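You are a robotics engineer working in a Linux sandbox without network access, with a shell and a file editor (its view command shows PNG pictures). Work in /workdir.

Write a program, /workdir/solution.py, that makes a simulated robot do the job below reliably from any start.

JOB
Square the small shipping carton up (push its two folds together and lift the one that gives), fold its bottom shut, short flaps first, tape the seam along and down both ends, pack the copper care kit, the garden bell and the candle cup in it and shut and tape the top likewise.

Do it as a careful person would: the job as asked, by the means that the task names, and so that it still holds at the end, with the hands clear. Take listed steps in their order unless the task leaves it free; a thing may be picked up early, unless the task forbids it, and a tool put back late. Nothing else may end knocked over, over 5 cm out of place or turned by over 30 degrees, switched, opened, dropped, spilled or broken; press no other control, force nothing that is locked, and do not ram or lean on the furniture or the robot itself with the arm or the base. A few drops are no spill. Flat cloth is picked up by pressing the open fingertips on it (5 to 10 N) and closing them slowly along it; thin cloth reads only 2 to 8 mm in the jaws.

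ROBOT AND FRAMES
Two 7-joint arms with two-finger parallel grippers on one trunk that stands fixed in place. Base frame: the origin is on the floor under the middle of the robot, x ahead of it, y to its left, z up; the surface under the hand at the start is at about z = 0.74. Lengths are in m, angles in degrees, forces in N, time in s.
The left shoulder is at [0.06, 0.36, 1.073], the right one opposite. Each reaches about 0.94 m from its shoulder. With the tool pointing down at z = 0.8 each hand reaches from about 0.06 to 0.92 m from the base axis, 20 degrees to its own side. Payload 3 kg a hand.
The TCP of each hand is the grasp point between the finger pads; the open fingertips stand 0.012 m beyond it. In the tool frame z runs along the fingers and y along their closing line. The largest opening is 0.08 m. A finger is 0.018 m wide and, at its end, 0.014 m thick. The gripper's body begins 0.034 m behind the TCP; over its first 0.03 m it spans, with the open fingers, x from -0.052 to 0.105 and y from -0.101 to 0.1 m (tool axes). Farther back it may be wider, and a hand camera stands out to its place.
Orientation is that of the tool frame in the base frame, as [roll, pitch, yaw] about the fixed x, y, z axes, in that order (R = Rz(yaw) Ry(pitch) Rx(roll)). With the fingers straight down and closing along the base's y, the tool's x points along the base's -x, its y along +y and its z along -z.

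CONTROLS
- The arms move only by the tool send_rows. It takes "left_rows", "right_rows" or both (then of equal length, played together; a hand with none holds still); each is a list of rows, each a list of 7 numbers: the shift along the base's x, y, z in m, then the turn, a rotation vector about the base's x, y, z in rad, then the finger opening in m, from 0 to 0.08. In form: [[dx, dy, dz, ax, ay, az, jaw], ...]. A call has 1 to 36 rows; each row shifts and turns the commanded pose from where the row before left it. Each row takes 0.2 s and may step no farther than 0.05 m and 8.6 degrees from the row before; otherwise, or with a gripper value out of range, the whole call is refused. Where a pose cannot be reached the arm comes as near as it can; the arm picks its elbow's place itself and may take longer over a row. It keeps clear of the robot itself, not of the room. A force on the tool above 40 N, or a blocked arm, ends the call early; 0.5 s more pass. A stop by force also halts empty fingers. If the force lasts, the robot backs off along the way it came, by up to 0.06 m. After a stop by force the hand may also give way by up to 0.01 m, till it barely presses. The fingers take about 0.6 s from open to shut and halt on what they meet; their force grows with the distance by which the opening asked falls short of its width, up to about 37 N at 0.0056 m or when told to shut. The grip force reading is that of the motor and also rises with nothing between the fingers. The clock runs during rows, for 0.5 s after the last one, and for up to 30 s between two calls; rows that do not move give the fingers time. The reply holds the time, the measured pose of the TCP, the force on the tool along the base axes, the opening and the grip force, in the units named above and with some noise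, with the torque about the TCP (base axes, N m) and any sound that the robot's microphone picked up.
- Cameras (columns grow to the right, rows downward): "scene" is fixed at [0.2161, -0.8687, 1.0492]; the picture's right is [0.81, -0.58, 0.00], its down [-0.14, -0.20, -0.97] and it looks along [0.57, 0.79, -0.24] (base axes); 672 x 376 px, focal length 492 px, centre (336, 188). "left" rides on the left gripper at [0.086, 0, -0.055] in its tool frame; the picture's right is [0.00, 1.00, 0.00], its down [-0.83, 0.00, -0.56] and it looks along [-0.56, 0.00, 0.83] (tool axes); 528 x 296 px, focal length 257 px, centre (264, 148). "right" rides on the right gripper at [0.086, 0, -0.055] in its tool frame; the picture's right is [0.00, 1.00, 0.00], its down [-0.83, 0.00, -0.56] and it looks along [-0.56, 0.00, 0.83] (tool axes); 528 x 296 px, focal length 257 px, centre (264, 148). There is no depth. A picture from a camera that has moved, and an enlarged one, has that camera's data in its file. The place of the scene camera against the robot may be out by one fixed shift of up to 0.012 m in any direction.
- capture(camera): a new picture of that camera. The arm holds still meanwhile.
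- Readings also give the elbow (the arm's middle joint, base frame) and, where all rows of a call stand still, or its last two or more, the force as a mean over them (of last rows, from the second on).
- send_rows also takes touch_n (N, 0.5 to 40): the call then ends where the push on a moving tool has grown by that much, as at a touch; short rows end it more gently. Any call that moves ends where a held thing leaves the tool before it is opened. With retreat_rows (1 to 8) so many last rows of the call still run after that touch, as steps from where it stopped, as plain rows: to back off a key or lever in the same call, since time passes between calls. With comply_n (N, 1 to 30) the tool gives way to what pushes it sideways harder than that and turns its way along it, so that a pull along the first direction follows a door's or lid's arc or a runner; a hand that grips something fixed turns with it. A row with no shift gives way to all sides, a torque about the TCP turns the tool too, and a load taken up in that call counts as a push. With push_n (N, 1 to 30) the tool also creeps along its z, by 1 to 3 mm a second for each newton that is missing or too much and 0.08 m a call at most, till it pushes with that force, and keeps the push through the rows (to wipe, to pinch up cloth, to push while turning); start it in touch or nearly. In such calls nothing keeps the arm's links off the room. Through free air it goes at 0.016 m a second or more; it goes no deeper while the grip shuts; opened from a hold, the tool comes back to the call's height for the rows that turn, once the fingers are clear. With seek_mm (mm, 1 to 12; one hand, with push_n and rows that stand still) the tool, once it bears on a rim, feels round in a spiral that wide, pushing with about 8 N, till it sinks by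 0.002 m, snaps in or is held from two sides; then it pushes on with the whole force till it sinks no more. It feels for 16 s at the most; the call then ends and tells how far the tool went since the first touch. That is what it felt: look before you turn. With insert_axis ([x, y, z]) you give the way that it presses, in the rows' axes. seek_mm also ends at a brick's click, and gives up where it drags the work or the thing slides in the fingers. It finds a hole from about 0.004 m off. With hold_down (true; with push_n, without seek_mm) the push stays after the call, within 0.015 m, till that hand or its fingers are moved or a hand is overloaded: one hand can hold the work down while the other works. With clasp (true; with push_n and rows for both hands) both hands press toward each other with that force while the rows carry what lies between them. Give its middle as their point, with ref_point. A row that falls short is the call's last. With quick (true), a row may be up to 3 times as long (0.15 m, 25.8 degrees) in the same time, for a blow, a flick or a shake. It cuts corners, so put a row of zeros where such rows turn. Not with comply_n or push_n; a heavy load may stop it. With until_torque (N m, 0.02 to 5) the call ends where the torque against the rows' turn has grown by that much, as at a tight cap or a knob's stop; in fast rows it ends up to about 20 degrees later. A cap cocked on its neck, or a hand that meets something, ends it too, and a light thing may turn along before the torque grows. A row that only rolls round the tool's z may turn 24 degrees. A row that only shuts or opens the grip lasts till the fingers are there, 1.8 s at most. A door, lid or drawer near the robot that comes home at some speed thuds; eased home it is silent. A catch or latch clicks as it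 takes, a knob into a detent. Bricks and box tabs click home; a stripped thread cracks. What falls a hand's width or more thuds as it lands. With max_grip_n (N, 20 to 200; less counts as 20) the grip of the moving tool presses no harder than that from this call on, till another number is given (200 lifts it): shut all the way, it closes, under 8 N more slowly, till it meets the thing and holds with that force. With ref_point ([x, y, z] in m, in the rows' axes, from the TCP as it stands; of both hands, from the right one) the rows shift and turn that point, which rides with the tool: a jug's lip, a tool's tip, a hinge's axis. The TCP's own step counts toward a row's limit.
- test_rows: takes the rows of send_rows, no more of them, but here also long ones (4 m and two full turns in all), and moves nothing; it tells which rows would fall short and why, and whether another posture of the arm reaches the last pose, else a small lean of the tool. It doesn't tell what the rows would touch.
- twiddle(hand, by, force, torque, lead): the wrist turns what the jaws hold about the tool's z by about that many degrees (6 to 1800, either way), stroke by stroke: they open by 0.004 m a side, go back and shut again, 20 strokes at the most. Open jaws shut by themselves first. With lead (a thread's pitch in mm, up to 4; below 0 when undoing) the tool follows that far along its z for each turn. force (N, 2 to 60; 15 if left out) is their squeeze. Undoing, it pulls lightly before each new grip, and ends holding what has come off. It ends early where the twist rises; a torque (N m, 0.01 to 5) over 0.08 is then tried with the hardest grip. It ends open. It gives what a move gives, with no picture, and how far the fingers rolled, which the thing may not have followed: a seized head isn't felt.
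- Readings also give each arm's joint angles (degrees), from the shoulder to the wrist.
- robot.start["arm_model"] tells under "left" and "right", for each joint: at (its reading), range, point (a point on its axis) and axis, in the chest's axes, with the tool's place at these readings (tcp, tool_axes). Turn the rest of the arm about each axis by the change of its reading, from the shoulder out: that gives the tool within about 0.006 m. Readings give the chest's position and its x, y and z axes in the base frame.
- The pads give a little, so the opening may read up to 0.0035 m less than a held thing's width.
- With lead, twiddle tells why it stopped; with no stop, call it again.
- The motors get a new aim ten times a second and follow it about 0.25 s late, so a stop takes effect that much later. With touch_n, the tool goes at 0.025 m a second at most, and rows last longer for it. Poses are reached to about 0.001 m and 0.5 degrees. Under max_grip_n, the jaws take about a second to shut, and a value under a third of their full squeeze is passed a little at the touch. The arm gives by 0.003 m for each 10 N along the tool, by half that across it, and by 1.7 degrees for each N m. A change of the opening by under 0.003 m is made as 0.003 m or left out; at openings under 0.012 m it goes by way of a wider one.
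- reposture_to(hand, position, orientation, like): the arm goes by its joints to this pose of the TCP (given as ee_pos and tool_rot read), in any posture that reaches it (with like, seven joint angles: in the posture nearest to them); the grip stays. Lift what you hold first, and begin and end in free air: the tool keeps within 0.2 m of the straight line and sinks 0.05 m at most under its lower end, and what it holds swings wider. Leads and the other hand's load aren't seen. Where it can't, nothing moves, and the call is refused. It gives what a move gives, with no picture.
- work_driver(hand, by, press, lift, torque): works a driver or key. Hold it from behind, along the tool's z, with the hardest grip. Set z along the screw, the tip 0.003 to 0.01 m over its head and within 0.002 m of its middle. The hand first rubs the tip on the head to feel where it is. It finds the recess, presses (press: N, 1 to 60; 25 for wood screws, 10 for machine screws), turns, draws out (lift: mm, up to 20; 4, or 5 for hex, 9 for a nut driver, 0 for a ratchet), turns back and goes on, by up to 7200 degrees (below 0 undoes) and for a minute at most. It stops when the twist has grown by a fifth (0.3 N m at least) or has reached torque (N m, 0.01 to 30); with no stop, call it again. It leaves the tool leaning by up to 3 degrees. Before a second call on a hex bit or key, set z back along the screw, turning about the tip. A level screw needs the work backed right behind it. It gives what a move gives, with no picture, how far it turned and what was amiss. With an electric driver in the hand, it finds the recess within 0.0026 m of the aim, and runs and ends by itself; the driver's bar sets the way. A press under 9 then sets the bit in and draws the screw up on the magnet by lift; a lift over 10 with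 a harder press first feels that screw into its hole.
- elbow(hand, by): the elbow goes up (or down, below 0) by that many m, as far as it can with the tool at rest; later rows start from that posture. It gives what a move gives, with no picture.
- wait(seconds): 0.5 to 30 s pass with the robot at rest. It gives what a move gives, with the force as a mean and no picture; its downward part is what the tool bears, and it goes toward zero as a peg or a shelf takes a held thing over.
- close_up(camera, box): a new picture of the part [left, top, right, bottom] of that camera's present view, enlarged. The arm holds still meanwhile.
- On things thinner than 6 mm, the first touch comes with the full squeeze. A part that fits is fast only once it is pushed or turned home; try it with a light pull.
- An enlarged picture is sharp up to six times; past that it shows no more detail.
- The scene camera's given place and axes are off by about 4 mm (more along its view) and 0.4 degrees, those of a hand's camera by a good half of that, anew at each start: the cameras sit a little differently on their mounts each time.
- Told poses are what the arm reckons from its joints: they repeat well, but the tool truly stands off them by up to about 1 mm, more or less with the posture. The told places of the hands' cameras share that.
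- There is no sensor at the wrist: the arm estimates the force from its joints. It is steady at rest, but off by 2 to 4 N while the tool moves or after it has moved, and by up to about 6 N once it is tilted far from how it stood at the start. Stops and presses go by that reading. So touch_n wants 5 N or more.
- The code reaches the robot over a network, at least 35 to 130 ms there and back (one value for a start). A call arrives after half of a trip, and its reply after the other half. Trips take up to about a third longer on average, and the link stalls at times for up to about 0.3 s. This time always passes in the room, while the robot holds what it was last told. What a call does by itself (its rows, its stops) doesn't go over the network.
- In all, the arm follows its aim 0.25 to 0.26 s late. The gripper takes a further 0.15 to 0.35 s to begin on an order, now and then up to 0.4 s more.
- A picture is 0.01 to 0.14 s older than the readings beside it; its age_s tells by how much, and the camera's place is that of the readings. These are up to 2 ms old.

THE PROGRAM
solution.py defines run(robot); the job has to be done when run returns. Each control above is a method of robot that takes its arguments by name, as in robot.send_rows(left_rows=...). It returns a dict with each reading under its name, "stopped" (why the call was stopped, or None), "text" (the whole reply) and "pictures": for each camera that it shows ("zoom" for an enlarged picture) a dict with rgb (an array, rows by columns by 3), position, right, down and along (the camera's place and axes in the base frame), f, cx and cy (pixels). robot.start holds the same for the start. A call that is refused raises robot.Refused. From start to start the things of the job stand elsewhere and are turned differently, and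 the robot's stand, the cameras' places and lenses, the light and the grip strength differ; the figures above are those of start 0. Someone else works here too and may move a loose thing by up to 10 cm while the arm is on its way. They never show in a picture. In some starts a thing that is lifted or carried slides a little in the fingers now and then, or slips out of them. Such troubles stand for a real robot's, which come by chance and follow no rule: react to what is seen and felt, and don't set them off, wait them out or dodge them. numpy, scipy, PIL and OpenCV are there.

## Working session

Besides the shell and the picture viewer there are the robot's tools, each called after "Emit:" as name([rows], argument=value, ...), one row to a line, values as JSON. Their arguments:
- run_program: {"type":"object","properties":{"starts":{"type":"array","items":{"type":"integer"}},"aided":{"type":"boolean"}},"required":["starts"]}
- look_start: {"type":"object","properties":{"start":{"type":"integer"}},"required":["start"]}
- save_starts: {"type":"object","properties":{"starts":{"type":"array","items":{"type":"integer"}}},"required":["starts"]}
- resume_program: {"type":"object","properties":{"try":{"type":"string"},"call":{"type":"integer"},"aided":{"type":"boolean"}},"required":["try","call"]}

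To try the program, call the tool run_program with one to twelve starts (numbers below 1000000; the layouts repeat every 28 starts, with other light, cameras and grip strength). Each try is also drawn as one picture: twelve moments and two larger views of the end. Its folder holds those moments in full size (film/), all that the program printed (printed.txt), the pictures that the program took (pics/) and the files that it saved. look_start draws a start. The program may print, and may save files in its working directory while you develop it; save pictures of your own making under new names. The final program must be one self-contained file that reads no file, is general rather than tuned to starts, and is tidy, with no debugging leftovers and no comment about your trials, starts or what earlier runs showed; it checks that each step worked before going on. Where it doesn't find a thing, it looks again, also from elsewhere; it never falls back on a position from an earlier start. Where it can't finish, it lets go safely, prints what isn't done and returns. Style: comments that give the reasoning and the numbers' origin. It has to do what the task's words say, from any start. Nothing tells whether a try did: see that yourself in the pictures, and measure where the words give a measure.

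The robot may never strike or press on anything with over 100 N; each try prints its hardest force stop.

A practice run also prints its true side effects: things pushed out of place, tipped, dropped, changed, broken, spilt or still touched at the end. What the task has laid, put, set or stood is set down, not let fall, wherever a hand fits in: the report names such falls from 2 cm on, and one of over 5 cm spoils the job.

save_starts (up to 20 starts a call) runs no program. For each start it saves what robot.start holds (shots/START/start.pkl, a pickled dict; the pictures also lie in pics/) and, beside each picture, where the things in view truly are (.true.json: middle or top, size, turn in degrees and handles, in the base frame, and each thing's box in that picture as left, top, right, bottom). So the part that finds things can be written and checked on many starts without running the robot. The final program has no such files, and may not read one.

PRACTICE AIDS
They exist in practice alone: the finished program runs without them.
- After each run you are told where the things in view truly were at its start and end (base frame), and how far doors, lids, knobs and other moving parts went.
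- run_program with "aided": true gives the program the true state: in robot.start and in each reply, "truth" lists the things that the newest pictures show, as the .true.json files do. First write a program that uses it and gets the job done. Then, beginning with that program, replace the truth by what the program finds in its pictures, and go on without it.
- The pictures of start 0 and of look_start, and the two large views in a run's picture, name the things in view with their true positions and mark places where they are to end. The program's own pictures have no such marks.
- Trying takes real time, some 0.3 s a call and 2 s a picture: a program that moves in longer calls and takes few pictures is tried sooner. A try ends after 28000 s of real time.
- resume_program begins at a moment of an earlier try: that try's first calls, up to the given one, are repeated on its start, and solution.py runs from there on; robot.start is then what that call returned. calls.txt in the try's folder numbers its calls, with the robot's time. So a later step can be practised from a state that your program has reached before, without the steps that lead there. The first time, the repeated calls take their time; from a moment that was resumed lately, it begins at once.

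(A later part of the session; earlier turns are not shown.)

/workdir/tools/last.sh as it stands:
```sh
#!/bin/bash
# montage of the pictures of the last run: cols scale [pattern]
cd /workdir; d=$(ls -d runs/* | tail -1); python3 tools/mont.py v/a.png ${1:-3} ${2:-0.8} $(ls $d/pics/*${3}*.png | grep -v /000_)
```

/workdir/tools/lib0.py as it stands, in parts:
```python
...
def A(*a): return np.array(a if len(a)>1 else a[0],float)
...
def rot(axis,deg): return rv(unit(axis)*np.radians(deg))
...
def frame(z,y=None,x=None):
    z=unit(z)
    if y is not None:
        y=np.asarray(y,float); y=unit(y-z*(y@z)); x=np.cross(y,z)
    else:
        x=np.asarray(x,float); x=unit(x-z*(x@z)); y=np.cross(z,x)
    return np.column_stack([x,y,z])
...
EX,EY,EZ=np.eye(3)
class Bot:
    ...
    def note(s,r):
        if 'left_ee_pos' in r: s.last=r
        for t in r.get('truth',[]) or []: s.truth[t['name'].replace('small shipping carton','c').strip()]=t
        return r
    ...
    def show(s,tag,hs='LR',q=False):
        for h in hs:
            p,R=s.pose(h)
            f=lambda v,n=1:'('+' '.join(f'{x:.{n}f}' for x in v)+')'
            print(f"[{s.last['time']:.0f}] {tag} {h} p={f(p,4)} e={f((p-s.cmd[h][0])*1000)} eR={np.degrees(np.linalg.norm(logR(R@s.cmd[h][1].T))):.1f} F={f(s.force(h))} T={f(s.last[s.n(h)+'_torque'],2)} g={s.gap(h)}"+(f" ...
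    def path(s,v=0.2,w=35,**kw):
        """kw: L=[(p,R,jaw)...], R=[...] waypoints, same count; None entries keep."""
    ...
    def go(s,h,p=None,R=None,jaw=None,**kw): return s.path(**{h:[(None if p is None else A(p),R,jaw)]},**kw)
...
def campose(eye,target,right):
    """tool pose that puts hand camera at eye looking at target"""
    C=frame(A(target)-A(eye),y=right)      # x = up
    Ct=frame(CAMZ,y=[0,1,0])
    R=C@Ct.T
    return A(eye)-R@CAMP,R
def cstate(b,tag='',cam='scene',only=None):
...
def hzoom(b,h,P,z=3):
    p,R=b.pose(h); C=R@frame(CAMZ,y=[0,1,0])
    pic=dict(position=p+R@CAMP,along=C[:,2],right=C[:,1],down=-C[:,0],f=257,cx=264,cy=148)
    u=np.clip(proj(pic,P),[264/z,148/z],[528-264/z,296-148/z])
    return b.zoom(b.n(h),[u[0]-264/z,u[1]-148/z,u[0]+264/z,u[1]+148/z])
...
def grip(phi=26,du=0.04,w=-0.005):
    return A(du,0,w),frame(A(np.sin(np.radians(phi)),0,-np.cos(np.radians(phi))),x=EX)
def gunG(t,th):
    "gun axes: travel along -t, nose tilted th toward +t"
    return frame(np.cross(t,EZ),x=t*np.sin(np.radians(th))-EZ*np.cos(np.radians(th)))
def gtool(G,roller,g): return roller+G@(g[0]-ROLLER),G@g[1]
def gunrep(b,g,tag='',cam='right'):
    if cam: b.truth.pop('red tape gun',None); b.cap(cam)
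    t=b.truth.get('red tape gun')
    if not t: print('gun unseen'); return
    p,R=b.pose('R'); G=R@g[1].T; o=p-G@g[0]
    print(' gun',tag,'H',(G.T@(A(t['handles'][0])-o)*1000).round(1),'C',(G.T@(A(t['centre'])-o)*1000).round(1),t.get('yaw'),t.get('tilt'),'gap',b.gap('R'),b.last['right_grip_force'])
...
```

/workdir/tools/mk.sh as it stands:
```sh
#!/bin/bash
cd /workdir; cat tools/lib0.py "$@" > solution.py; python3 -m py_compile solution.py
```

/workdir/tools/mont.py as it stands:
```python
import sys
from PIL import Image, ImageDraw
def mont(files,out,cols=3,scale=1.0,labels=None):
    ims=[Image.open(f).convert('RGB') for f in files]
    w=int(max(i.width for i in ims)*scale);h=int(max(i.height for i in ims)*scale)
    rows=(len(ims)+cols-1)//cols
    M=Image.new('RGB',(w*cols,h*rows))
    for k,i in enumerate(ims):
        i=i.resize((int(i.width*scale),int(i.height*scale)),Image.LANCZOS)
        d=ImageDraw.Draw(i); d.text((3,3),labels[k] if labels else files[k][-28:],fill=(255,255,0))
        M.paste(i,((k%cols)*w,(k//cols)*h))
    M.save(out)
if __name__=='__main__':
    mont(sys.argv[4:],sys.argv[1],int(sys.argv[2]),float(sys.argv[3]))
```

View /workdir/v/a.png

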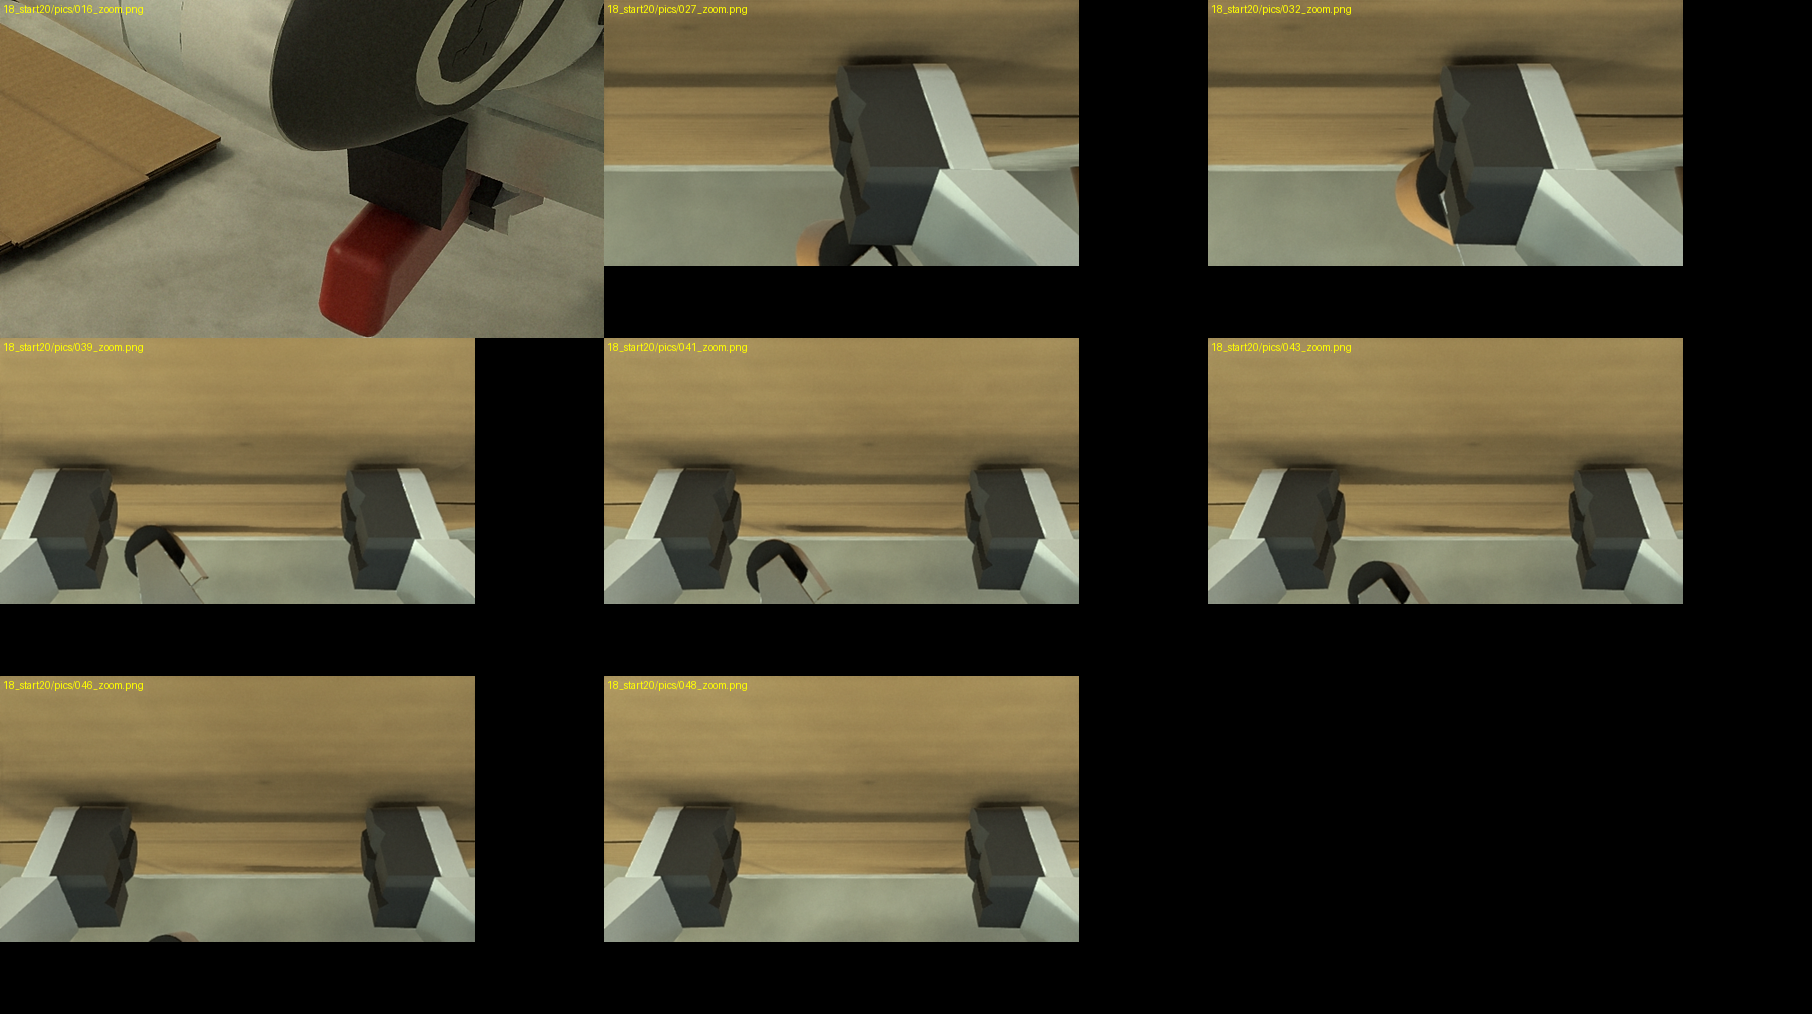

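```bash
cd /workdir; sed -n 18,30p runs/018_start20/calls.txt | cut -c1-150; cat > ex/e10.py <<'E'
def run(robot):
    b=Bot(robot); b.jaw['R']=0
    c=A(0.69,-0.075,0.74)
    g=grip(); t=EX; G=gunG(t,0)
    zs=0.7524+0.012
    P=A(c[0]+0.08,c[1]-0.15,zs)
    def put(P,G,**k): return b.go('R',*gtool(G,P,g),**k)
    def rest(tag): b.path(R=[(None,)]*3); b.show(tag,'R')
    b.go('L',*campose(c+[0.0,0.13,0.14],c+[0.02,-0.15,0.02],-EX),0.08); b.show('L','L',True)
    put(P+EZ*0.01,G); rest('above')
    x=0
    for dz in (-0.002,-0.004,-0.006,-0.008):
        put(P+EZ*dz-EX*x,G,v=0.02); rest(dz)
        x+=0.025
        put(P+EZ*dz-EX*x,G,v=0.03); b.show('mv','R'); rest('drawn'); hzoom(b,'L',P-EX*0.05,2.5)
    Q=P-EX*x
    for dz in (0.005,0.015,0.03,0.06):
        put(Q+EZ*dz,G,v=0.03); rest(dz); hzoom(b,'L',Q+EX*0.03,2.5)
    gunrep(b,g,'end')
    print(b.truth.keys())
E
tools/mk.sh ex/e10.py
```

```text
18 32.6 s send_rows
19 33.6 s send_rows
20 34.7 s wait
21 34.8 s capture
22 34.9 s close_up
23 36.5 s send_rows
24 37.4 s send_rows
25 38.1 s send_rows
26 38.2 s close_up
27 39.2 s send_rows
28 40.6 s send_rows
29 42.2 s send_rows
30 44.2 s send_rows
```

Emit:
resume_program(try="018_start20", call=16, aided=true)

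```text
start 20: the program ran to its end; ended at 64 s after 36 calls; force stops 0; side effects: ship gun is still touched; picture: runs/019_start20/film.png
truly, at the start (base frame, m): small shipping carton middle [0.69, -0.075, 0.742], turned -90.0 degrees; copper care kit middle [0.715, 0.345, 0.756], turned 86.0 degrees; small shipping carton inside top [0.64, -0.075, 0.818], turned -90.0 degrees; garden bell middle [0.826, 0.197, 0.765], turned -48.0 degrees; candle cup middle [0.55, 0.226, 0.759], turned -122.0 degrees; small shipping carton back bottom flap middle [0.596, -0.225, 0.751], turned to 0.0 degrees (shut 90.0, open 0.0); small shipping carton right bottom flap middle [0.6, -0.26, 0.744], turned to -0.0 degrees (shut 90.0, open 0.0); small shipping carton front bottom flap middle [0.596, -0.075, 0.742], turned to 0.0 degrees (shut 90.0, open 0.0); small shipping carton back wall middle [0.69, -0.225, 0.751], turned to 178.0 degrees (shut 90.0, open 0.0); small shipping carton left bottom flap middle [0.6, -0.04, 0.748], turned to 0.0 degrees (shut 90.0, open 0.0); small shipping carton right wall middle [0.69, -0.26, 0.744], turned to 2.0 degrees (shut 90.0, open 0.0); small shipping carton left wall middle [0.69, -0.04, 0.748], turned to 2.0 degrees (shut 90.0, open 0.0); small shipping carton back top flap middle [0.784, -0.225, 0.751], turned to 0.0 degrees (shut 90.0, open 0.0); small shipping carton right top flap middle [0.78, -0.26, 0.744], turned to -0.0 degrees (shut 90.0, open 0.0); small shipping carton front top flap middle [0.784, -0.075, 0.742], turned to 0.0 degrees (shut 90.0, open 0.0); small shipping carton left top flap middle [0.78, -0.04, 0.748], turned to 0.0 degrees (shut 90.0, open 0.0)
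truly, at the end (base frame, m): small shipping carton middle [0.69, -0.075, 0.742], turned -90.0 degrees; copper care kit middle [0.715, 0.345, 0.756], turned 86.0 degrees; small shipping carton inside top [0.64, -0.075, 0.818], turned -90.0 degrees; garden bell middle [0.826, 0.197, 0.765], turned -48.0 degrees; candle cup middle [0.55, 0.226, 0.759], turned -122.0 degrees; small shipping carton left wall middle [0.69, -0.04, 0.748], turned to 2.0 degrees (shut 90.0, open 0.0); red tape gun middle [0.719, -0.224, 0.968], turned -104.0 degrees; small shipping carton left top flap middle [0.78, -0.04, 0.748], turned to 0.0 degrees (shut 90.0, open 0.0); small shipping carton left bottom flap middle [0.6, -0.04, 0.748], turned to 0.0 degrees (shut 90.0, open 0.0); small shipping carton front top flap middle [0.784, -0.075, 0.742], turned to 0.0 degrees (shut 90.0, open 0.0); small shipping carton front bottom flap middle [0.596, -0.075, 0.742], turned to -0.0 degrees (shut 90.0, open 0.0); small shipping carton back wall middle [0.69, -0.225, 0.751], turned to 178.0 degrees (shut 90.0, open 0.0); small shipping carton back top flap middle [0.784, -0.225, 0.751], turned to 0.1 degrees (shut 90.0, open 0.0); small shipping carton back bottom flap middle [0.596, -0.225, 0.751], turned to 0.0 degrees (shut 90.0, open 0.0); small shipping carton right wall middle [0.69, -0.26, 0.744], turned to 2.0 degrees (shut 90.0, open 0.0); small shipping carton right top flap middle [0.78, -0.26, 0.744], turned to 0.0 degrees (shut 90.0, open 0.0)
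truly, parts that move: small shipping carton back bottom flap turns from 90 (shut) to 0 (open) degrees: 0 at the start, 0 to 0 on the way, 0 at the end; small shipping carton right bottom flap turns from 90 (shut) to 0 (open) degrees: -0 at the start, -0 to -0 on the way, -0 at the end; small shipping carton front bottom flap turns from 90 (shut) to 0 (open) degrees: 0 at the start, 0 to 0 on the way, -0 at the end; small shipping carton back wall turns from 90 (shut) to 0 (open) degrees: 178 at the start, 178 to 178 on the way, 178 at the end; small shipping carton left bottom flap turns from 90 (shut) to 0 (open) degrees: 0 at the start, 0 to 0 on the way, 0 at the end; small shipping carton right wall turns from 90 (shut) to 0 (open) degrees: 2 at the start, 2 to 2 on the way, 2 at the end; small shipping carton left wall turns from 90 (shut) to 0 (open) degrees: 2 at the start, 2 to 2 on the way, 2 at the end; small shipping carton back top flap turns from 90 (shut) to 0 (open) degrees: 0 at the start, 0 to 0.1 on the way, 0.1 at the end
STOPPED stopped in row 19 (left hand): the arm was blocked (hand on something outside); the comman
[32] L L p=(0.6934 -0.0039 0.8157) e=(0.0 0.0 0.0) eR=0.0 F=(0.2 3.6 0.4) T=(-0.23 0.41 0.31) g=0.0799 q=(-1 67 20 81 91 77 27)
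[34] above R p=(0.8022 -0.2198 0.9713) e=(-0.2 0.2 0.1) eR=0.3 F=(1.1 1.5 -2.8) T=(-0.13 0.10 -0.39) g=0.022
[37] -0.002 R p=(0.8024 -0.2198 0.9596) e=(0.0 0.2 0.4) eR=0.3 F=(1.4 2.1 -1.8) T=(-0.35 0.12 -0.38) g=0.022
[38] mv R p=(0.7780 -0.2201 0.9601) e=(0.6 -0.1 0.9) eR=0.3 F=(2.6 1.7 -1.9) T=(-0.22 0.18 -0.16) g=0.022
[39] drawn R p=(0.7780 -0.2200 0.9598) e=(0.6 -0.0 0.6) eR=0.3 F=(2.9 1.5 -2.1) T=(-0.19 0.18 -0.14) g=0.022
[42] -0.004 R p=(0.7780 -0.2196 0.9583) e=(0.6 0.4 1.1) eR=0.3 F=(3.0 0.7 0.3) T=(-0.12 0.20 -0.14) g=0.022
[43] mv R p=(0.7525 -0.2196 0.9582) e=(0.1 0.4 1.0) eR=0.4 F=(2.9 1.9 2.9) T=(-0.16 0.10 -0.14) g=0.022
[44] drawn R p=(0.7520 -0.2196 0.9582) e=(-0.4 0.4 1.0) eR=0.4 F=(2.5 1.4 2.3) T=(-0.22 0.14 -0.17) g=0.022
[46] -0.006 R p=(0.7522 -0.2198 0.9581) e=(-0.2 0.2 2.9) eR=0.5 F=(2.8 1.1 6.4) T=(-0.19 0.22 -0.17) g=0.022
[48] mv R p=(0.7279 -0.2199 0.9581) e=(0.5 0.1 2.9) eR=0.3 F=(3.0 0.7 6.2) T=(-0.09 0.16 -0.24) g=0.022
[49] drawn R p=(0.7280 -0.2199 0.9581) e=(0.6 0.1 2.9) eR=0.4 F=(3.0 0.7 6.0) T=(-0.11 0.18 -0.24) g=0.022
[51] -0.008 R p=(0.7279 -0.2198 0.9579) e=(0.5 0.2 4.7) eR=0.4 F=(3.4 0.3 10.6) T=(-0.13 0.23 -0.24) g=0.022
[53] mv R p=(0.7031 -0.2199 0.9578) e=(0.7 0.1 4.6) eR=0.5 F=(4.2 1.2 12.0) T=(-0.12 0.26 -0.11) g=0.022
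[54] drawn R p=(0.7031 -0.2199 0.9578) e=(0.7 0.1 4.6) eR=0.5 F=(4.1 1.1 12.4) T=(-0.18 0.28 -0.10) g=0.022
[57] 0.005 R p=(0.7024 -0.2197 0.9667) e=(0.0 0.3 0.5) eR=0.3 F=(1.9 1.3 -3.5) T=(-0.03 0.03 -0.41) g=0.022
[59] 0.015 R p=(0.7024 -0.2198 0.9764) e=(0.0 0.2 0.2) eR=0.3 F=(1.8 1.7 -3.5) T=(0.10 -0.03 -0.35) g=0.022
[61] 0.03 R p=(0.7026 -0.2197 0.9913) e=(0.2 0.3 0.1) eR=0.3 F=(2.1 1.3 -3.4) T=(-0.17 -0.12 -0.16) g=0.022
[64] 0.06 R p=(0.7024 -0.2201 1.0214) e=(0.0 -0.1 0.2) eR=0.3 F=(1.6 1.1 -3.9) T=(0.08 -0.06 -0.34) g=0.022
 gun end H [-0.6  0.4 -4.2] C [93.3 16.8 -1. ] -103.0 88 gap 0.022 25.2
dict_keys(['c', 'copper care kit', 'c inside', 'garden bell', 'candle cup', 'c back top flap', 'c right top flap', 'c back wall', 'c right wall', 'carton leaflet', 'c front top flap', 'c left top flap', 'c back bottom flap', 'c right bottom flap', 'c left wall', 'c left bottom flap', 'c front bottom flap', 'red tape gun'])
```

```bash
cd /workdir; tools/last.sh 3 1 _zoom
```

```text
(no output)
```

View /workdir/v/a.png

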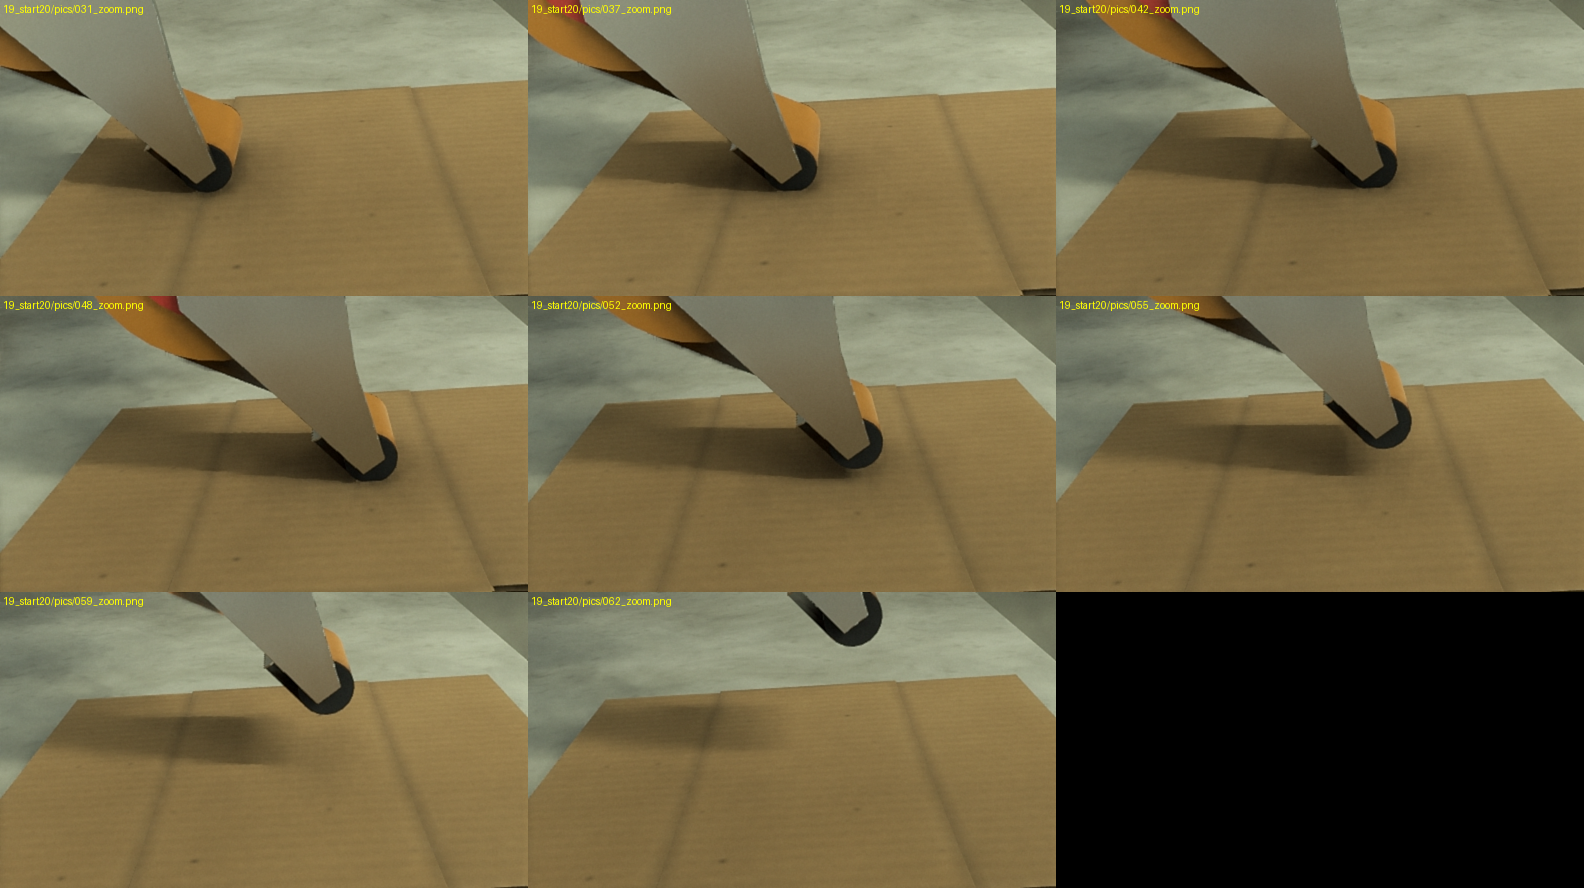

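```bash
cd /workdir; cat > ex/e11.py <<'E'
def run(robot):
    b=Bot(robot); b.jaw['R']=0
    c=A(0.69,-0.075,0.74)
    g=grip(); t=EX
    def put(P,G,**k): return b.go('R',*gtool(G,P,g),**k)
    def rest(tag): b.path(R=[(None,)]*3); b.show(tag,'R')
    RL=rot(EX,-25)@frame(-EZ,x=EY)
    b.go('L',A(0.66,0.08,0.95),RL,0.08); b.go('L',A(0.66,0.06,0.79)); b.show('L','L',True)
    for th,x,y,z,dz in ((45,0.74,-0.225,0.7524,-0.006),(0,0.72,-0.225,0.7524,-0.014),(-36,0.63,-0.225,0.7524,-0.007),(0,0.70,-0.39,0.74,-0.007)):
        G=gunG(t,th); P=A(x,y,z+0.012)
        put(P+EZ*0.05,G); put(P+EZ*0.005,G,v=0.05); rest('above')
        put(P+EZ*dz,G,v=0.02); b.note(robot.wait(seconds=2)); rest(th); hzoom(b,'L',P,4)
        put(P+EZ*dz-EX*0.04,G,v=0.03); rest('drawn')
        put(P+EZ*0.015-EX*0.04,G,v=0.03); rest('up'); hzoom(b,'L',P-EX*0.02,4)
        put(P+EZ*0.05-EX*0.04,G)
    gunrep(b,g,'end')
E
tools/mk.sh ex/e11.py
```

```text
(no output)
```

Emit:
resume_program(try="018_start20", call=16, aided=true)

```text
start 20: the program ran to its end; ended at 99 s after 55 calls; force stops 0; side effects: ship gun is still touched; picture: runs/020_start20/film.png
truly, at the start (base frame, m): small shipping carton middle [0.69, -0.075, 0.742], turned -90.0 degrees; copper care kit middle [0.715, 0.345, 0.756], turned 86.0 degrees; small shipping carton inside top [0.64, -0.075, 0.818], turned -90.0 degrees; garden bell middle [0.826, 0.197, 0.765], turned -48.0 degrees; candle cup middle [0.55, 0.226, 0.759], turned -122.0 degrees; small shipping carton back bottom flap middle [0.596, -0.225, 0.751], turned to 0.0 degrees (shut 90.0, open 0.0); small shipping carton right bottom flap middle [0.6, -0.26, 0.744], turned to -0.0 degrees (shut 90.0, open 0.0); small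 shipping carton front bottom flap middle [0.596, -0.075, 0.742], turned to 0.0 degrees (shut 90.0, open 0.0); small shipping carton back wall middle [0.69, -0.225, 0.751], turned to 178.0 degrees (shut 90.0, open 0.0); small shipping carton left bottom flap middle [0.6, -0.04, 0.748], turned to 0.0 degrees (shut 90.0, open 0.0); small shipping carton right wall middle [0.69, -0.26, 0.744], turned to 2.0 degrees (shut 90.0, open 0.0); small shipping carton left wall middle [0.69, -0.04, 0.748], turned to 2.0 degrees (shut 90.0, open 0.0); small shipping carton back top flap middle [0.784, -0.225, 0.751], turned to 0.0 degrees (shut 90.0, open 0.0); small shipping carton right top flap middle [0.78, -0.26, 0.744], turned to -0.0 degrees (shut 90.0, open 0.0); small shipping carton front top flap middle [0.784, -0.075, 0.742], turned to 0.0 degrees (shut 90.0, open 0.0); small shipping carton left top flap middle [0.78, -0.04, 0.748], turned to 0.0 degrees (shut 90.0, open 0.0)
truly, at the end (base frame, m): small shipping carton middle [0.69, -0.075, 0.742], turned -90.0 degrees; copper care kit middle [0.715, 0.345, 0.756], turned 86.0 degrees; small shipping carton inside top [0.64, -0.075, 0.818], turned -90.0 degrees; garden bell middle [0.826, 0.197, 0.765], turned -48.0 degrees; candle cup middle [0.55, 0.226, 0.759], turned -122.0 degrees; red tape gun middle [0.71, -0.388, 0.946], turned -105.0 degrees; small shipping carton left wall middle [0.69, -0.04, 0.748], turned to 2.0 degrees (shut 90.0, open 0.0); small shipping carton left bottom flap middle [0.6, -0.04, 0.748], turned to 0.0 degrees (shut 90.0, open 0.0); small shipping carton front bottom flap middle [0.596, -0.075, 0.742], turned to 0.0 degrees (shut 90.0, open 0.0); small shipping carton left top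 flap middle [0.78, -0.04, 0.748], turned to 0.0 degrees (shut 90.0, open 0.0); small shipping carton front top flap middle [0.784, -0.075, 0.742], turned to 0.0 degrees (shut 90.0, open 0.0); small shipping carton right wall middle [0.69, -0.26, 0.744], turned to 2.0 degrees (shut 90.0, open 0.0); small shipping carton back wall middle [0.69, -0.225, 0.751], turned to 178.0 degrees (shut 90.0, open 0.0); small shipping carton back bottom flap middle [0.596, -0.225, 0.751], turned to 0.4 degrees (shut 90.0, open 0.0); small shipping carton right bottom flap middle [0.6, -0.26, 0.744], turned to 0.0 degrees (shut 90.0, open 0.0); small shipping carton back top flap middle [0.784, -0.225, 0.751], turned to 0.0 degrees (shut 90.0, open 0.0)
truly, parts that move: small shipping carton back bottom flap turns from 90 (shut) to 0 (open) degrees: 0 at the start, 0 to 0.4 on the way, 0.4 at the end; small shipping carton right bottom flap turns from 90 (shut) to 0 (open) degrees: -0 at the start, -0 to -0 on the way, 0 at the end; small shipping carton front bottom flap turns from 90 (shut) to 0 (open) degrees: 0 at the start, 0 to 0 on the way, 0 at the end; small shipping carton back wall turns from 90 (shut) to 0 (open) degrees: 178 at the start, 178 to 178 on the way, 178 at the end; small shipping carton left bottom flap turns from 90 (shut) to 0 (open) degrees: 0 at the start, 0 to 0 on the way, 0 at the end; small shipping carton right wall turns from 90 (shut) to 0 (open) degrees: 2 at the start, 2 to 2 on the way, 2 at the end; small shipping carton left wall turns from 90 (shut) to 0 (open) degrees: 2 at the start, 2 to 2 on the way, 2 at the end; small shipping carton back top flap turns from 90 (shut) to 0 (open) degrees: 0 at the start, 0 to 0 on the way, 0 at the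 end
[32] L L p=(0.6599 0.0598 0.7900) e=(-0.1 -0.2 0.0) eR=0.1 F=(-1.7 2.7 1.3) T=(-0.37 0.01 0.11) g=0.0799 q=(12 43 13 104 31 28 -96)
[37] above R p=(0.6236 -0.2186 0.9318) e=(-0.2 1.4 0.3) eR=0.6 F=(2.7 2.4 -3.2) T=(-0.27 0.36 -0.19) g=0.022
[42] 45 R p=(0.6237 -0.2194 0.9229) e=(-0.1 0.6 2.4) eR=0.8 F=(2.8 2.7 4.7) T=(-0.25 -0.26 -0.20) g=0.022
[45] drawn R p=(0.5839 -0.2199 0.9222) e=(0.1 0.1 1.7) eR=1.0 F=(4.0 1.2 2.9) T=(-0.02 -0.57 -0.21) g=0.022
[48] up R p=(0.5842 -0.2192 0.9418) e=(0.4 0.8 0.3) eR=0.6 F=(2.2 2.1 -4.8) T=(0.11 0.31 -0.24) g=0.022
[54] above R p=(0.7524 -0.2191 0.9669) e=(-0.0 0.9 0.7) eR=0.4 F=(2.0 1.6 -1.9) T=(-0.27 0.07 -0.20) g=0.022
[59] 0 R p=(0.7543 -0.2199 0.9576) e=(1.9 0.1 10.4) eR=0.8 F=(3.4 1.4 20.4) T=(-0.09 0.50 -0.23) g=0.022
[62] drawn R p=(0.7149 -0.2199 0.9561) e=(2.5 0.1 8.9) eR=0.8 F=(4.4 0.9 18.6) T=(-0.01 0.50 -0.34) g=0.0223
[65] up R p=(0.7131 -0.2192 0.9769) e=(0.7 0.8 0.7) eR=0.4 F=(1.7 2.2 -3.6) T=(0.00 -0.09 -0.27) g=0.022
[71] above R p=(0.7726 -0.2196 0.9105) e=(0.7 0.4 0.9) eR=0.5 F=(2.5 0.9 -1.1) T=(-0.34 -0.24 -0.17) g=0.022
[76] -36 R p=(0.7724 -0.2190 0.8993) e=(0.5 1.0 1.7) eR=1.1 F=(1.5 0.6 0.8) T=(-0.20 0.18 -0.25) g=0.022
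[79] drawn R p=(0.7320 -0.2191 0.8986) e=(0.1 0.9 1.0) eR=0.9 F=(2.4 1.2 2.9) T=(-0.22 0.43 -0.20) g=0.022
[82] up R p=(0.7324 -0.2191 0.9199) e=(0.5 0.9 0.3) eR=0.4 F=(0.8 1.3 -2.8) T=(-0.05 -0.15 -0.25) g=0.022
[87] above R p=(0.7327 -0.3840 0.9547) e=(0.3 1.0 0.9) eR=0.5 F=(1.3 1.9 -1.5) T=(-0.20 -0.02 -0.23) g=0.022
[92] 0 R p=(0.7336 -0.3840 0.9466) e=(1.2 1.0 4.8) eR=0.6 F=(2.6 0.2 8.0) T=(-0.16 0.19 -0.28) g=0.022
[95] drawn R p=(0.6937 -0.3840 0.9466) e=(1.3 1.0 4.8) eR=0.5 F=(3.2 1.4 7.3) T=(-0.06 0.15 -0.19) g=0.022
[98] up R p=(0.6932 -0.3844 0.9649) e=(0.8 0.6 1.1) eR=0.4 F=(2.3 1.0 -3.5) T=(-0.14 0.16 -0.22) g=0.022
 gun end H [-0.6 -0.2 -3. ] C [93.3 17.5 -1.3] -106.0 88 gap 0.022 25.1
```

```bash
cd /workdir; tools/last.sh 4 0.9 _zoom
```

```text
(no output)
```

View /workdir/v/a.png

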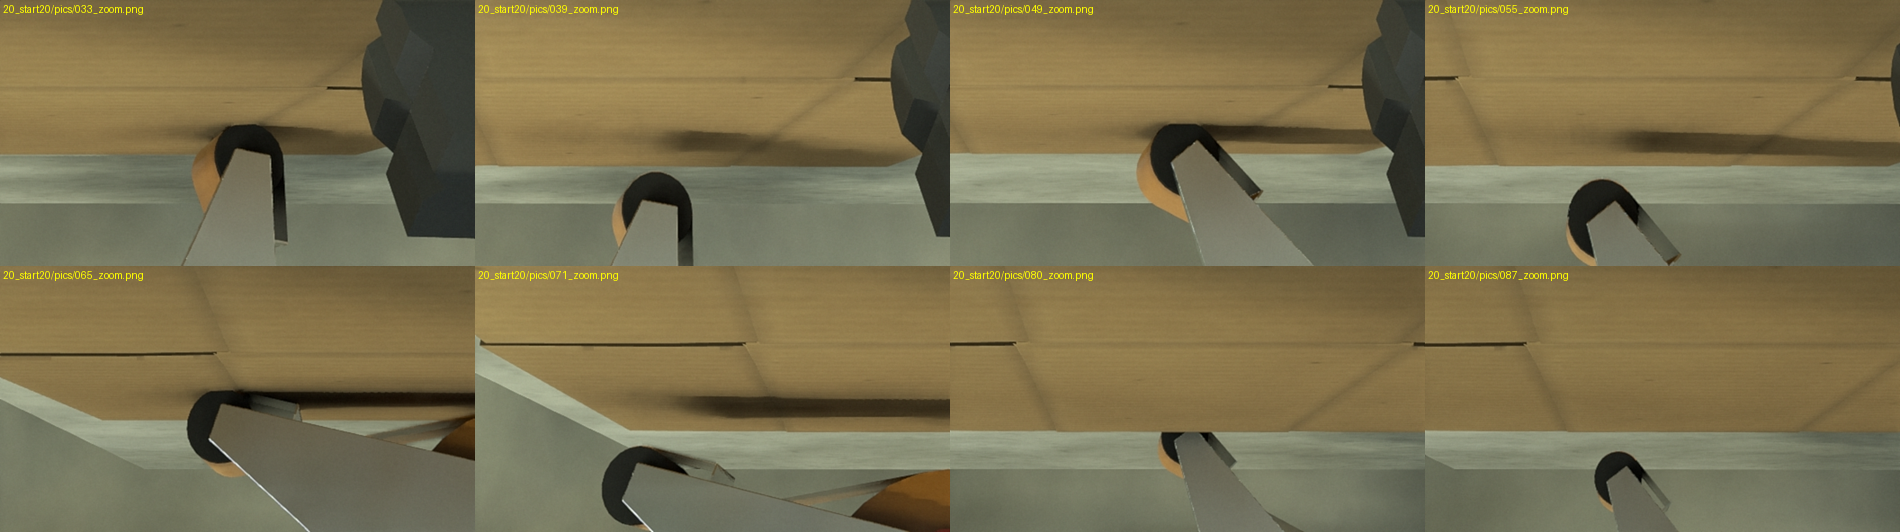

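```bash
cd /workdir; cat > ex/e11.py <<'E'
def run(robot):
    b=Bot(robot); b.jaw['R']=0
    c=A(0.69,-0.075,0.74)
    g=grip(); t=EX
    def put(P,G,**k): return b.go('R',*gtool(G,P,g),**k)
    def rest(tag): b.path(R=[(None,)]*3); b.show(tag,'R')
    RL=rot(EX,-25)@frame(-EZ,x=EY)
    b.go('L',A(0.66,0.15,0.95),RL,0.08); b.go('L',A(0.66,0.15,0.81)); b.show('L','L',True)
    for th,x,y,z,dz in ((20,0.69,-0.04,0.750,-0.007),):
        G=gunG(t,th); P=A(x,y,z+0.012)
        put(P+EZ*0.05,G); put(P+EZ*0.005,G,v=0.05); rest('above')
        put(P+EZ*dz,G,v=0.02); b.note(robot.wait(seconds=2)); rest(th); hzoom(b,'L',P,3)
        put(P+EZ*dz-EX*0.04,G,v=0.03); rest('drawn'); hzoom(b,'L',P-EX*0.02,3)
        put(P+EZ*dz-EX*0.08,G,v=0.03); rest('drawn'); hzoom(b,'L',P-EX*0.02,3)
        put(P+EZ*0.015-EX*0.08,G,v=0.03); rest('up'); hzoom(b,'L',P-EX*0.02,3)
    gunrep(b,g,'end')
E
tools/mk.sh ex/e11.py
```

```text
(no output)
```

Emit:
resume_program(try="018_start20", call=16, aided=true)

```text
start 20: the program ran to its end; ended at 51 s after 19 calls; force stops 0; side effects: ship gun is still touched; picture: runs/021_start20/film.png
truly, at the start (base frame, m): small shipping carton middle [0.69, -0.075, 0.742], turned -90.0 degrees; copper care kit middle [0.715, 0.345, 0.756], turned 86.0 degrees; small shipping carton inside top [0.64, -0.075, 0.818], turned -90.0 degrees; garden bell middle [0.826, 0.197, 0.765], turned -48.0 degrees; candle cup middle [0.55, 0.226, 0.759], turned -122.0 degrees; small shipping carton back bottom flap middle [0.596, -0.225, 0.751], turned to 0.0 degrees (shut 90.0, open 0.0); small shipping carton right bottom flap middle [0.6, -0.26, 0.744], turned to -0.0 degrees (shut 90.0, open 0.0); small shipping carton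 front bottom flap middle [0.596, -0.075, 0.742], turned to 0.0 degrees (shut 90.0, open 0.0); small shipping carton back wall middle [0.69, -0.225, 0.751], turned to 178.0 degrees (shut 90.0, open 0.0); small shipping carton left bottom flap middle [0.6, -0.04, 0.748], turned to 0.0 degrees (shut 90.0, open 0.0); small shipping carton right wall middle [0.69, -0.26, 0.744], turned to 2.0 degrees (shut 90.0, open 0.0); small shipping carton left wall middle [0.69, -0.04, 0.748], turned to 2.0 degrees (shut 90.0, open 0.0); small shipping carton back top flap middle [0.784, -0.225, 0.751], turned to 0.0 degrees (shut 90.0, open 0.0); small shipping carton right top flap middle [0.78, -0.26, 0.744], turned to -0.0 degrees (shut 90.0, open 0.0); small shipping carton front top flap middle [0.784, -0.075, 0.742], turned to 0.0 degrees (shut 90.0, open 0.0); small shipping carton left top flap middle [0.78, -0.04, 0.748], turned to 0.0 degrees (shut 90.0, open 0.0)
truly, at the end (base frame, m): small shipping carton middle [0.69, -0.075, 0.742], turned -90.0 degrees; copper care kit middle [0.715, 0.345, 0.756], turned 86.0 degrees; small shipping carton inside top [0.64, -0.075, 0.818], turned -90.0 degrees; garden bell middle [0.826, 0.197, 0.765], turned -48.0 degrees; candle cup middle [0.55, 0.226, 0.759], turned -122.0 degrees; red tape gun middle [0.607, -0.038, 0.93], turned -5.0 degrees; small shipping carton left wall middle [0.69, -0.04, 0.748], turned to 2.0 degrees (shut 90.0, open 0.0); small shipping carton left bottom flap middle [0.6, -0.04, 0.748], turned to 0.4 degrees (shut 90.0, open 0.0); small shipping carton left top flap middle [0.78, -0.04, 0.748], turned to 0.0 degrees (shut 90.0, open 0.0); small shipping carton front bottom flap middle [0.596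, -0.075, 0.742], turned to 0.0 degrees (shut 90.0, open 0.0); small shipping carton front top flap middle [0.784, -0.075, 0.742], turned to 0.0 degrees (shut 90.0, open 0.0); small shipping carton back bottom flap middle [0.596, -0.225, 0.751], turned to 0.0 degrees (shut 90.0, open 0.0); small shipping carton back wall middle [0.69, -0.225, 0.751], turned to 178.0 degrees (shut 90.0, open 0.0); small shipping carton right bottom flap middle [0.6, -0.26, 0.744], turned to -0.0 degrees (shut 90.0, open 0.0); small shipping carton right wall middle [0.69, -0.26, 0.744], turned to 2.0 degrees (shut 90.0, open 0.0); small shipping carton back top flap middle [0.784, -0.225, 0.751], turned to 0.0 degrees (shut 90.0, open 0.0)
truly, parts that move: small shipping carton back bottom flap turns from 90 (shut) to 0 (open) degrees: 0 at the start, 0 to 0 on the way, 0 at the end; small shipping carton right bottom flap turns from 90 (shut) to 0 (open) degrees: -0 at the start, -0 to -0 on the way, -0 at the end; small shipping carton front bottom flap turns from 90 (shut) to 0 (open) degrees: 0 at the start, 0 to 0 on the way, 0 at the end; small shipping carton back wall turns from 90 (shut) to 0 (open) degrees: 178 at the start, 178 to 178 on the way, 178 at the end; small shipping carton left bottom flap turns from 90 (shut) to 0 (open) degrees: 0 at the start, 0 to 0.4 on the way, 0.4 at the end; small shipping carton right wall turns from 90 (shut) to 0 (open) degrees: 2 at the start, 2 to 2 on the way, 2 at the end; small shipping carton left wall turns from 90 (shut) to 0 (open) degrees: 2 at the start, 2 to 2 on the way, 2 at the end; small shipping carton back top flap turns from 90 (shut) to 0 (open) degrees: 0 at the start, 0 to 0 on the way, 0 at the end
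[32] L L p=(0.6596 0.1500 0.8096) e=(-0.4 0.0 -0.4) eR=0.1 F=(-1.5 3.4 0.7) T=(-0.38 -0.04 0.11) g=0.0799 q=(7 36 10 110 36 32 -106)
[37] above R p=(0.6536 -0.0345 0.9639) e=(0.5 0.5 0.9) eR=0.5 F=(3.0 2.7 -1.9) T=(-0.25 0.40 -0.27) g=0.022
[42] 20 R p=(0.6528 -0.0338 0.9559) e=(-0.3 1.2 4.9) eR=0.3 F=(1.4 1.9 9.8) T=(-0.22 0.09 -0.24) g=0.022
[45] drawn R p=(0.6141 -0.0347 0.9556) e=(1.0 0.3 4.6) eR=0.9 F=(4.8 2.4 7.7) T=(-0.36 -0.16 0.00) g=0.022
[48] drawn R p=(0.5742 -0.0347 0.9553) e=(1.1 0.3 4.3) eR=0.7 F=(3.0 2.2 7.3) T=(-0.07 -0.15 -0.06) g=0.022
[51] up R p=(0.5731 -0.0347 0.9738) e=(-0.0 0.3 0.8) eR=0.5 F=(2.4 2.1 -4.3) T=(-0.06 0.20 -0.20) g=0.022
 gun end H [-0.4  0.4 -3.7] C [92.6 17.3 -1.6] -5.0 88 gap 0.022 25.0
```

```bash
cd /workdir; tools/last.sh 4 0.9 _zoom
```

```text
(no output)
```

View /workdir/v/a.png

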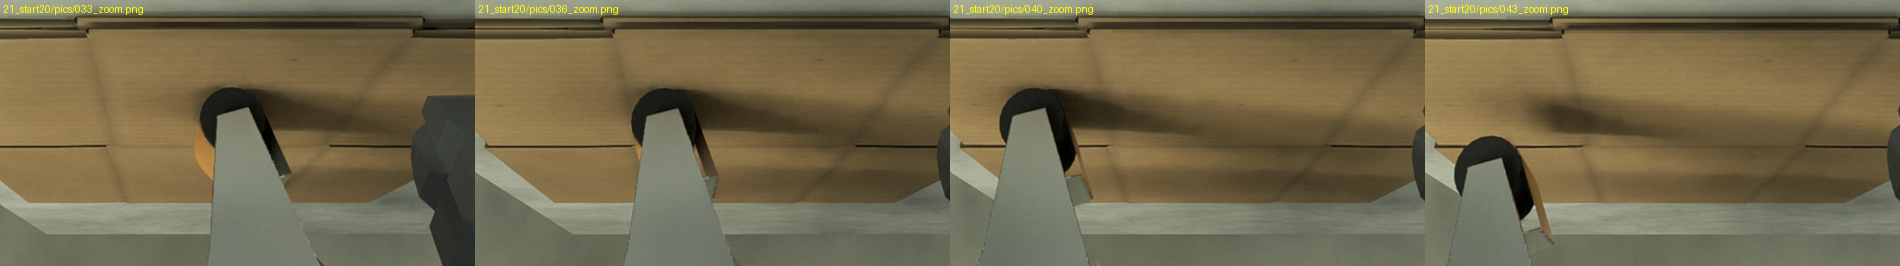

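```bash
cd /workdir; cat >> tools/lib0.py <<'E'
def cframe(b):
    c=A(b.truth['c']['centre']); c[2]=0.74; yaw=b.truth['c']['yaw']
    a=rot(EZ,yaw+90)@EX; l=np.cross(EZ,a)
    return (lambda x,y,z: c+a*x+l*y+EZ*z),a,l
TIP=A(-0.009,0,0.012)
def tcp(p,R): return p-R@TIP
def square(b):
    P,a,l=cframe(b)
    RL=rot(a,-5)@frame(-EZ,x=l); RR=rot(a,5)@frame(-EZ,x=-l)
    b.path(L=[(tcp(P(0,0.125,0.08),RL),RL,0.05)],R=[(tcp(P(0,-0.275,0.08),RR),RR,0.05)])
    b.path(L=[(tcp(P(0,0.115,0.0019),RL),RL)],R=[(tcp(P(0,-0.265,0.0098),RR),RR)],v=0.08)
    b.path(L=[(tcp(P(0,0.102,0.0019),RL),)],R=[(tcp(P(0,-0.252,0.0098),RR),)],v=0.02)
    def C(th,pre=0,dz=0): t=np.radians(th); return P(0,-0.11-0.15*np.cos(t)+pre,0.0036+0.001+0.15*np.sin(t)+dz)
    b.path(L=[(tcp(P(0,0.102+k,0.0019),RL),) for k in (0,0,.004,.008,.012)],R=[(tcp(C(th,pre),RR),) for th,pre in ((5,.008),(10,.006),(15,.003),(20,.001),(30,0.0))],v=0.04)
    RL2=rot(a,-33)@frame(-EZ,x=l)
    b.go('L',P(0,0.121,0.0005)-RL2@A(0.009,0,0.012),RL2,v=0.03)
    return P,a,l,C,RR
E
cat > ex/e12.py <<'E'
def run(robot):
    b=Bot(robot)
    P,a,l,C,RR=square(b)
    def rest(tag): b.path(R=[(None,)]*3); b.show(tag,'LR')
    for th in (45,60,75):
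        b.go('R',tcp(C(th,-0.002,-0.004),RR),v=0.05)
    rest(75); cstate(b,75,only='wall')
    # left hand clear
    b.go('L',b.cmd['L'][0]+l*0.15+EZ*0.15); rest('free'); cstate(b,'free',only='wall')
    for th in (90,105,120):
        b.go('R',tcp(C(th,-0.002,-0.006),RR),v=0.05); rest(th); cstate(b,th,only='wall')
E
tools/mk.sh ex/e12.py
```

```text
(no output)
```

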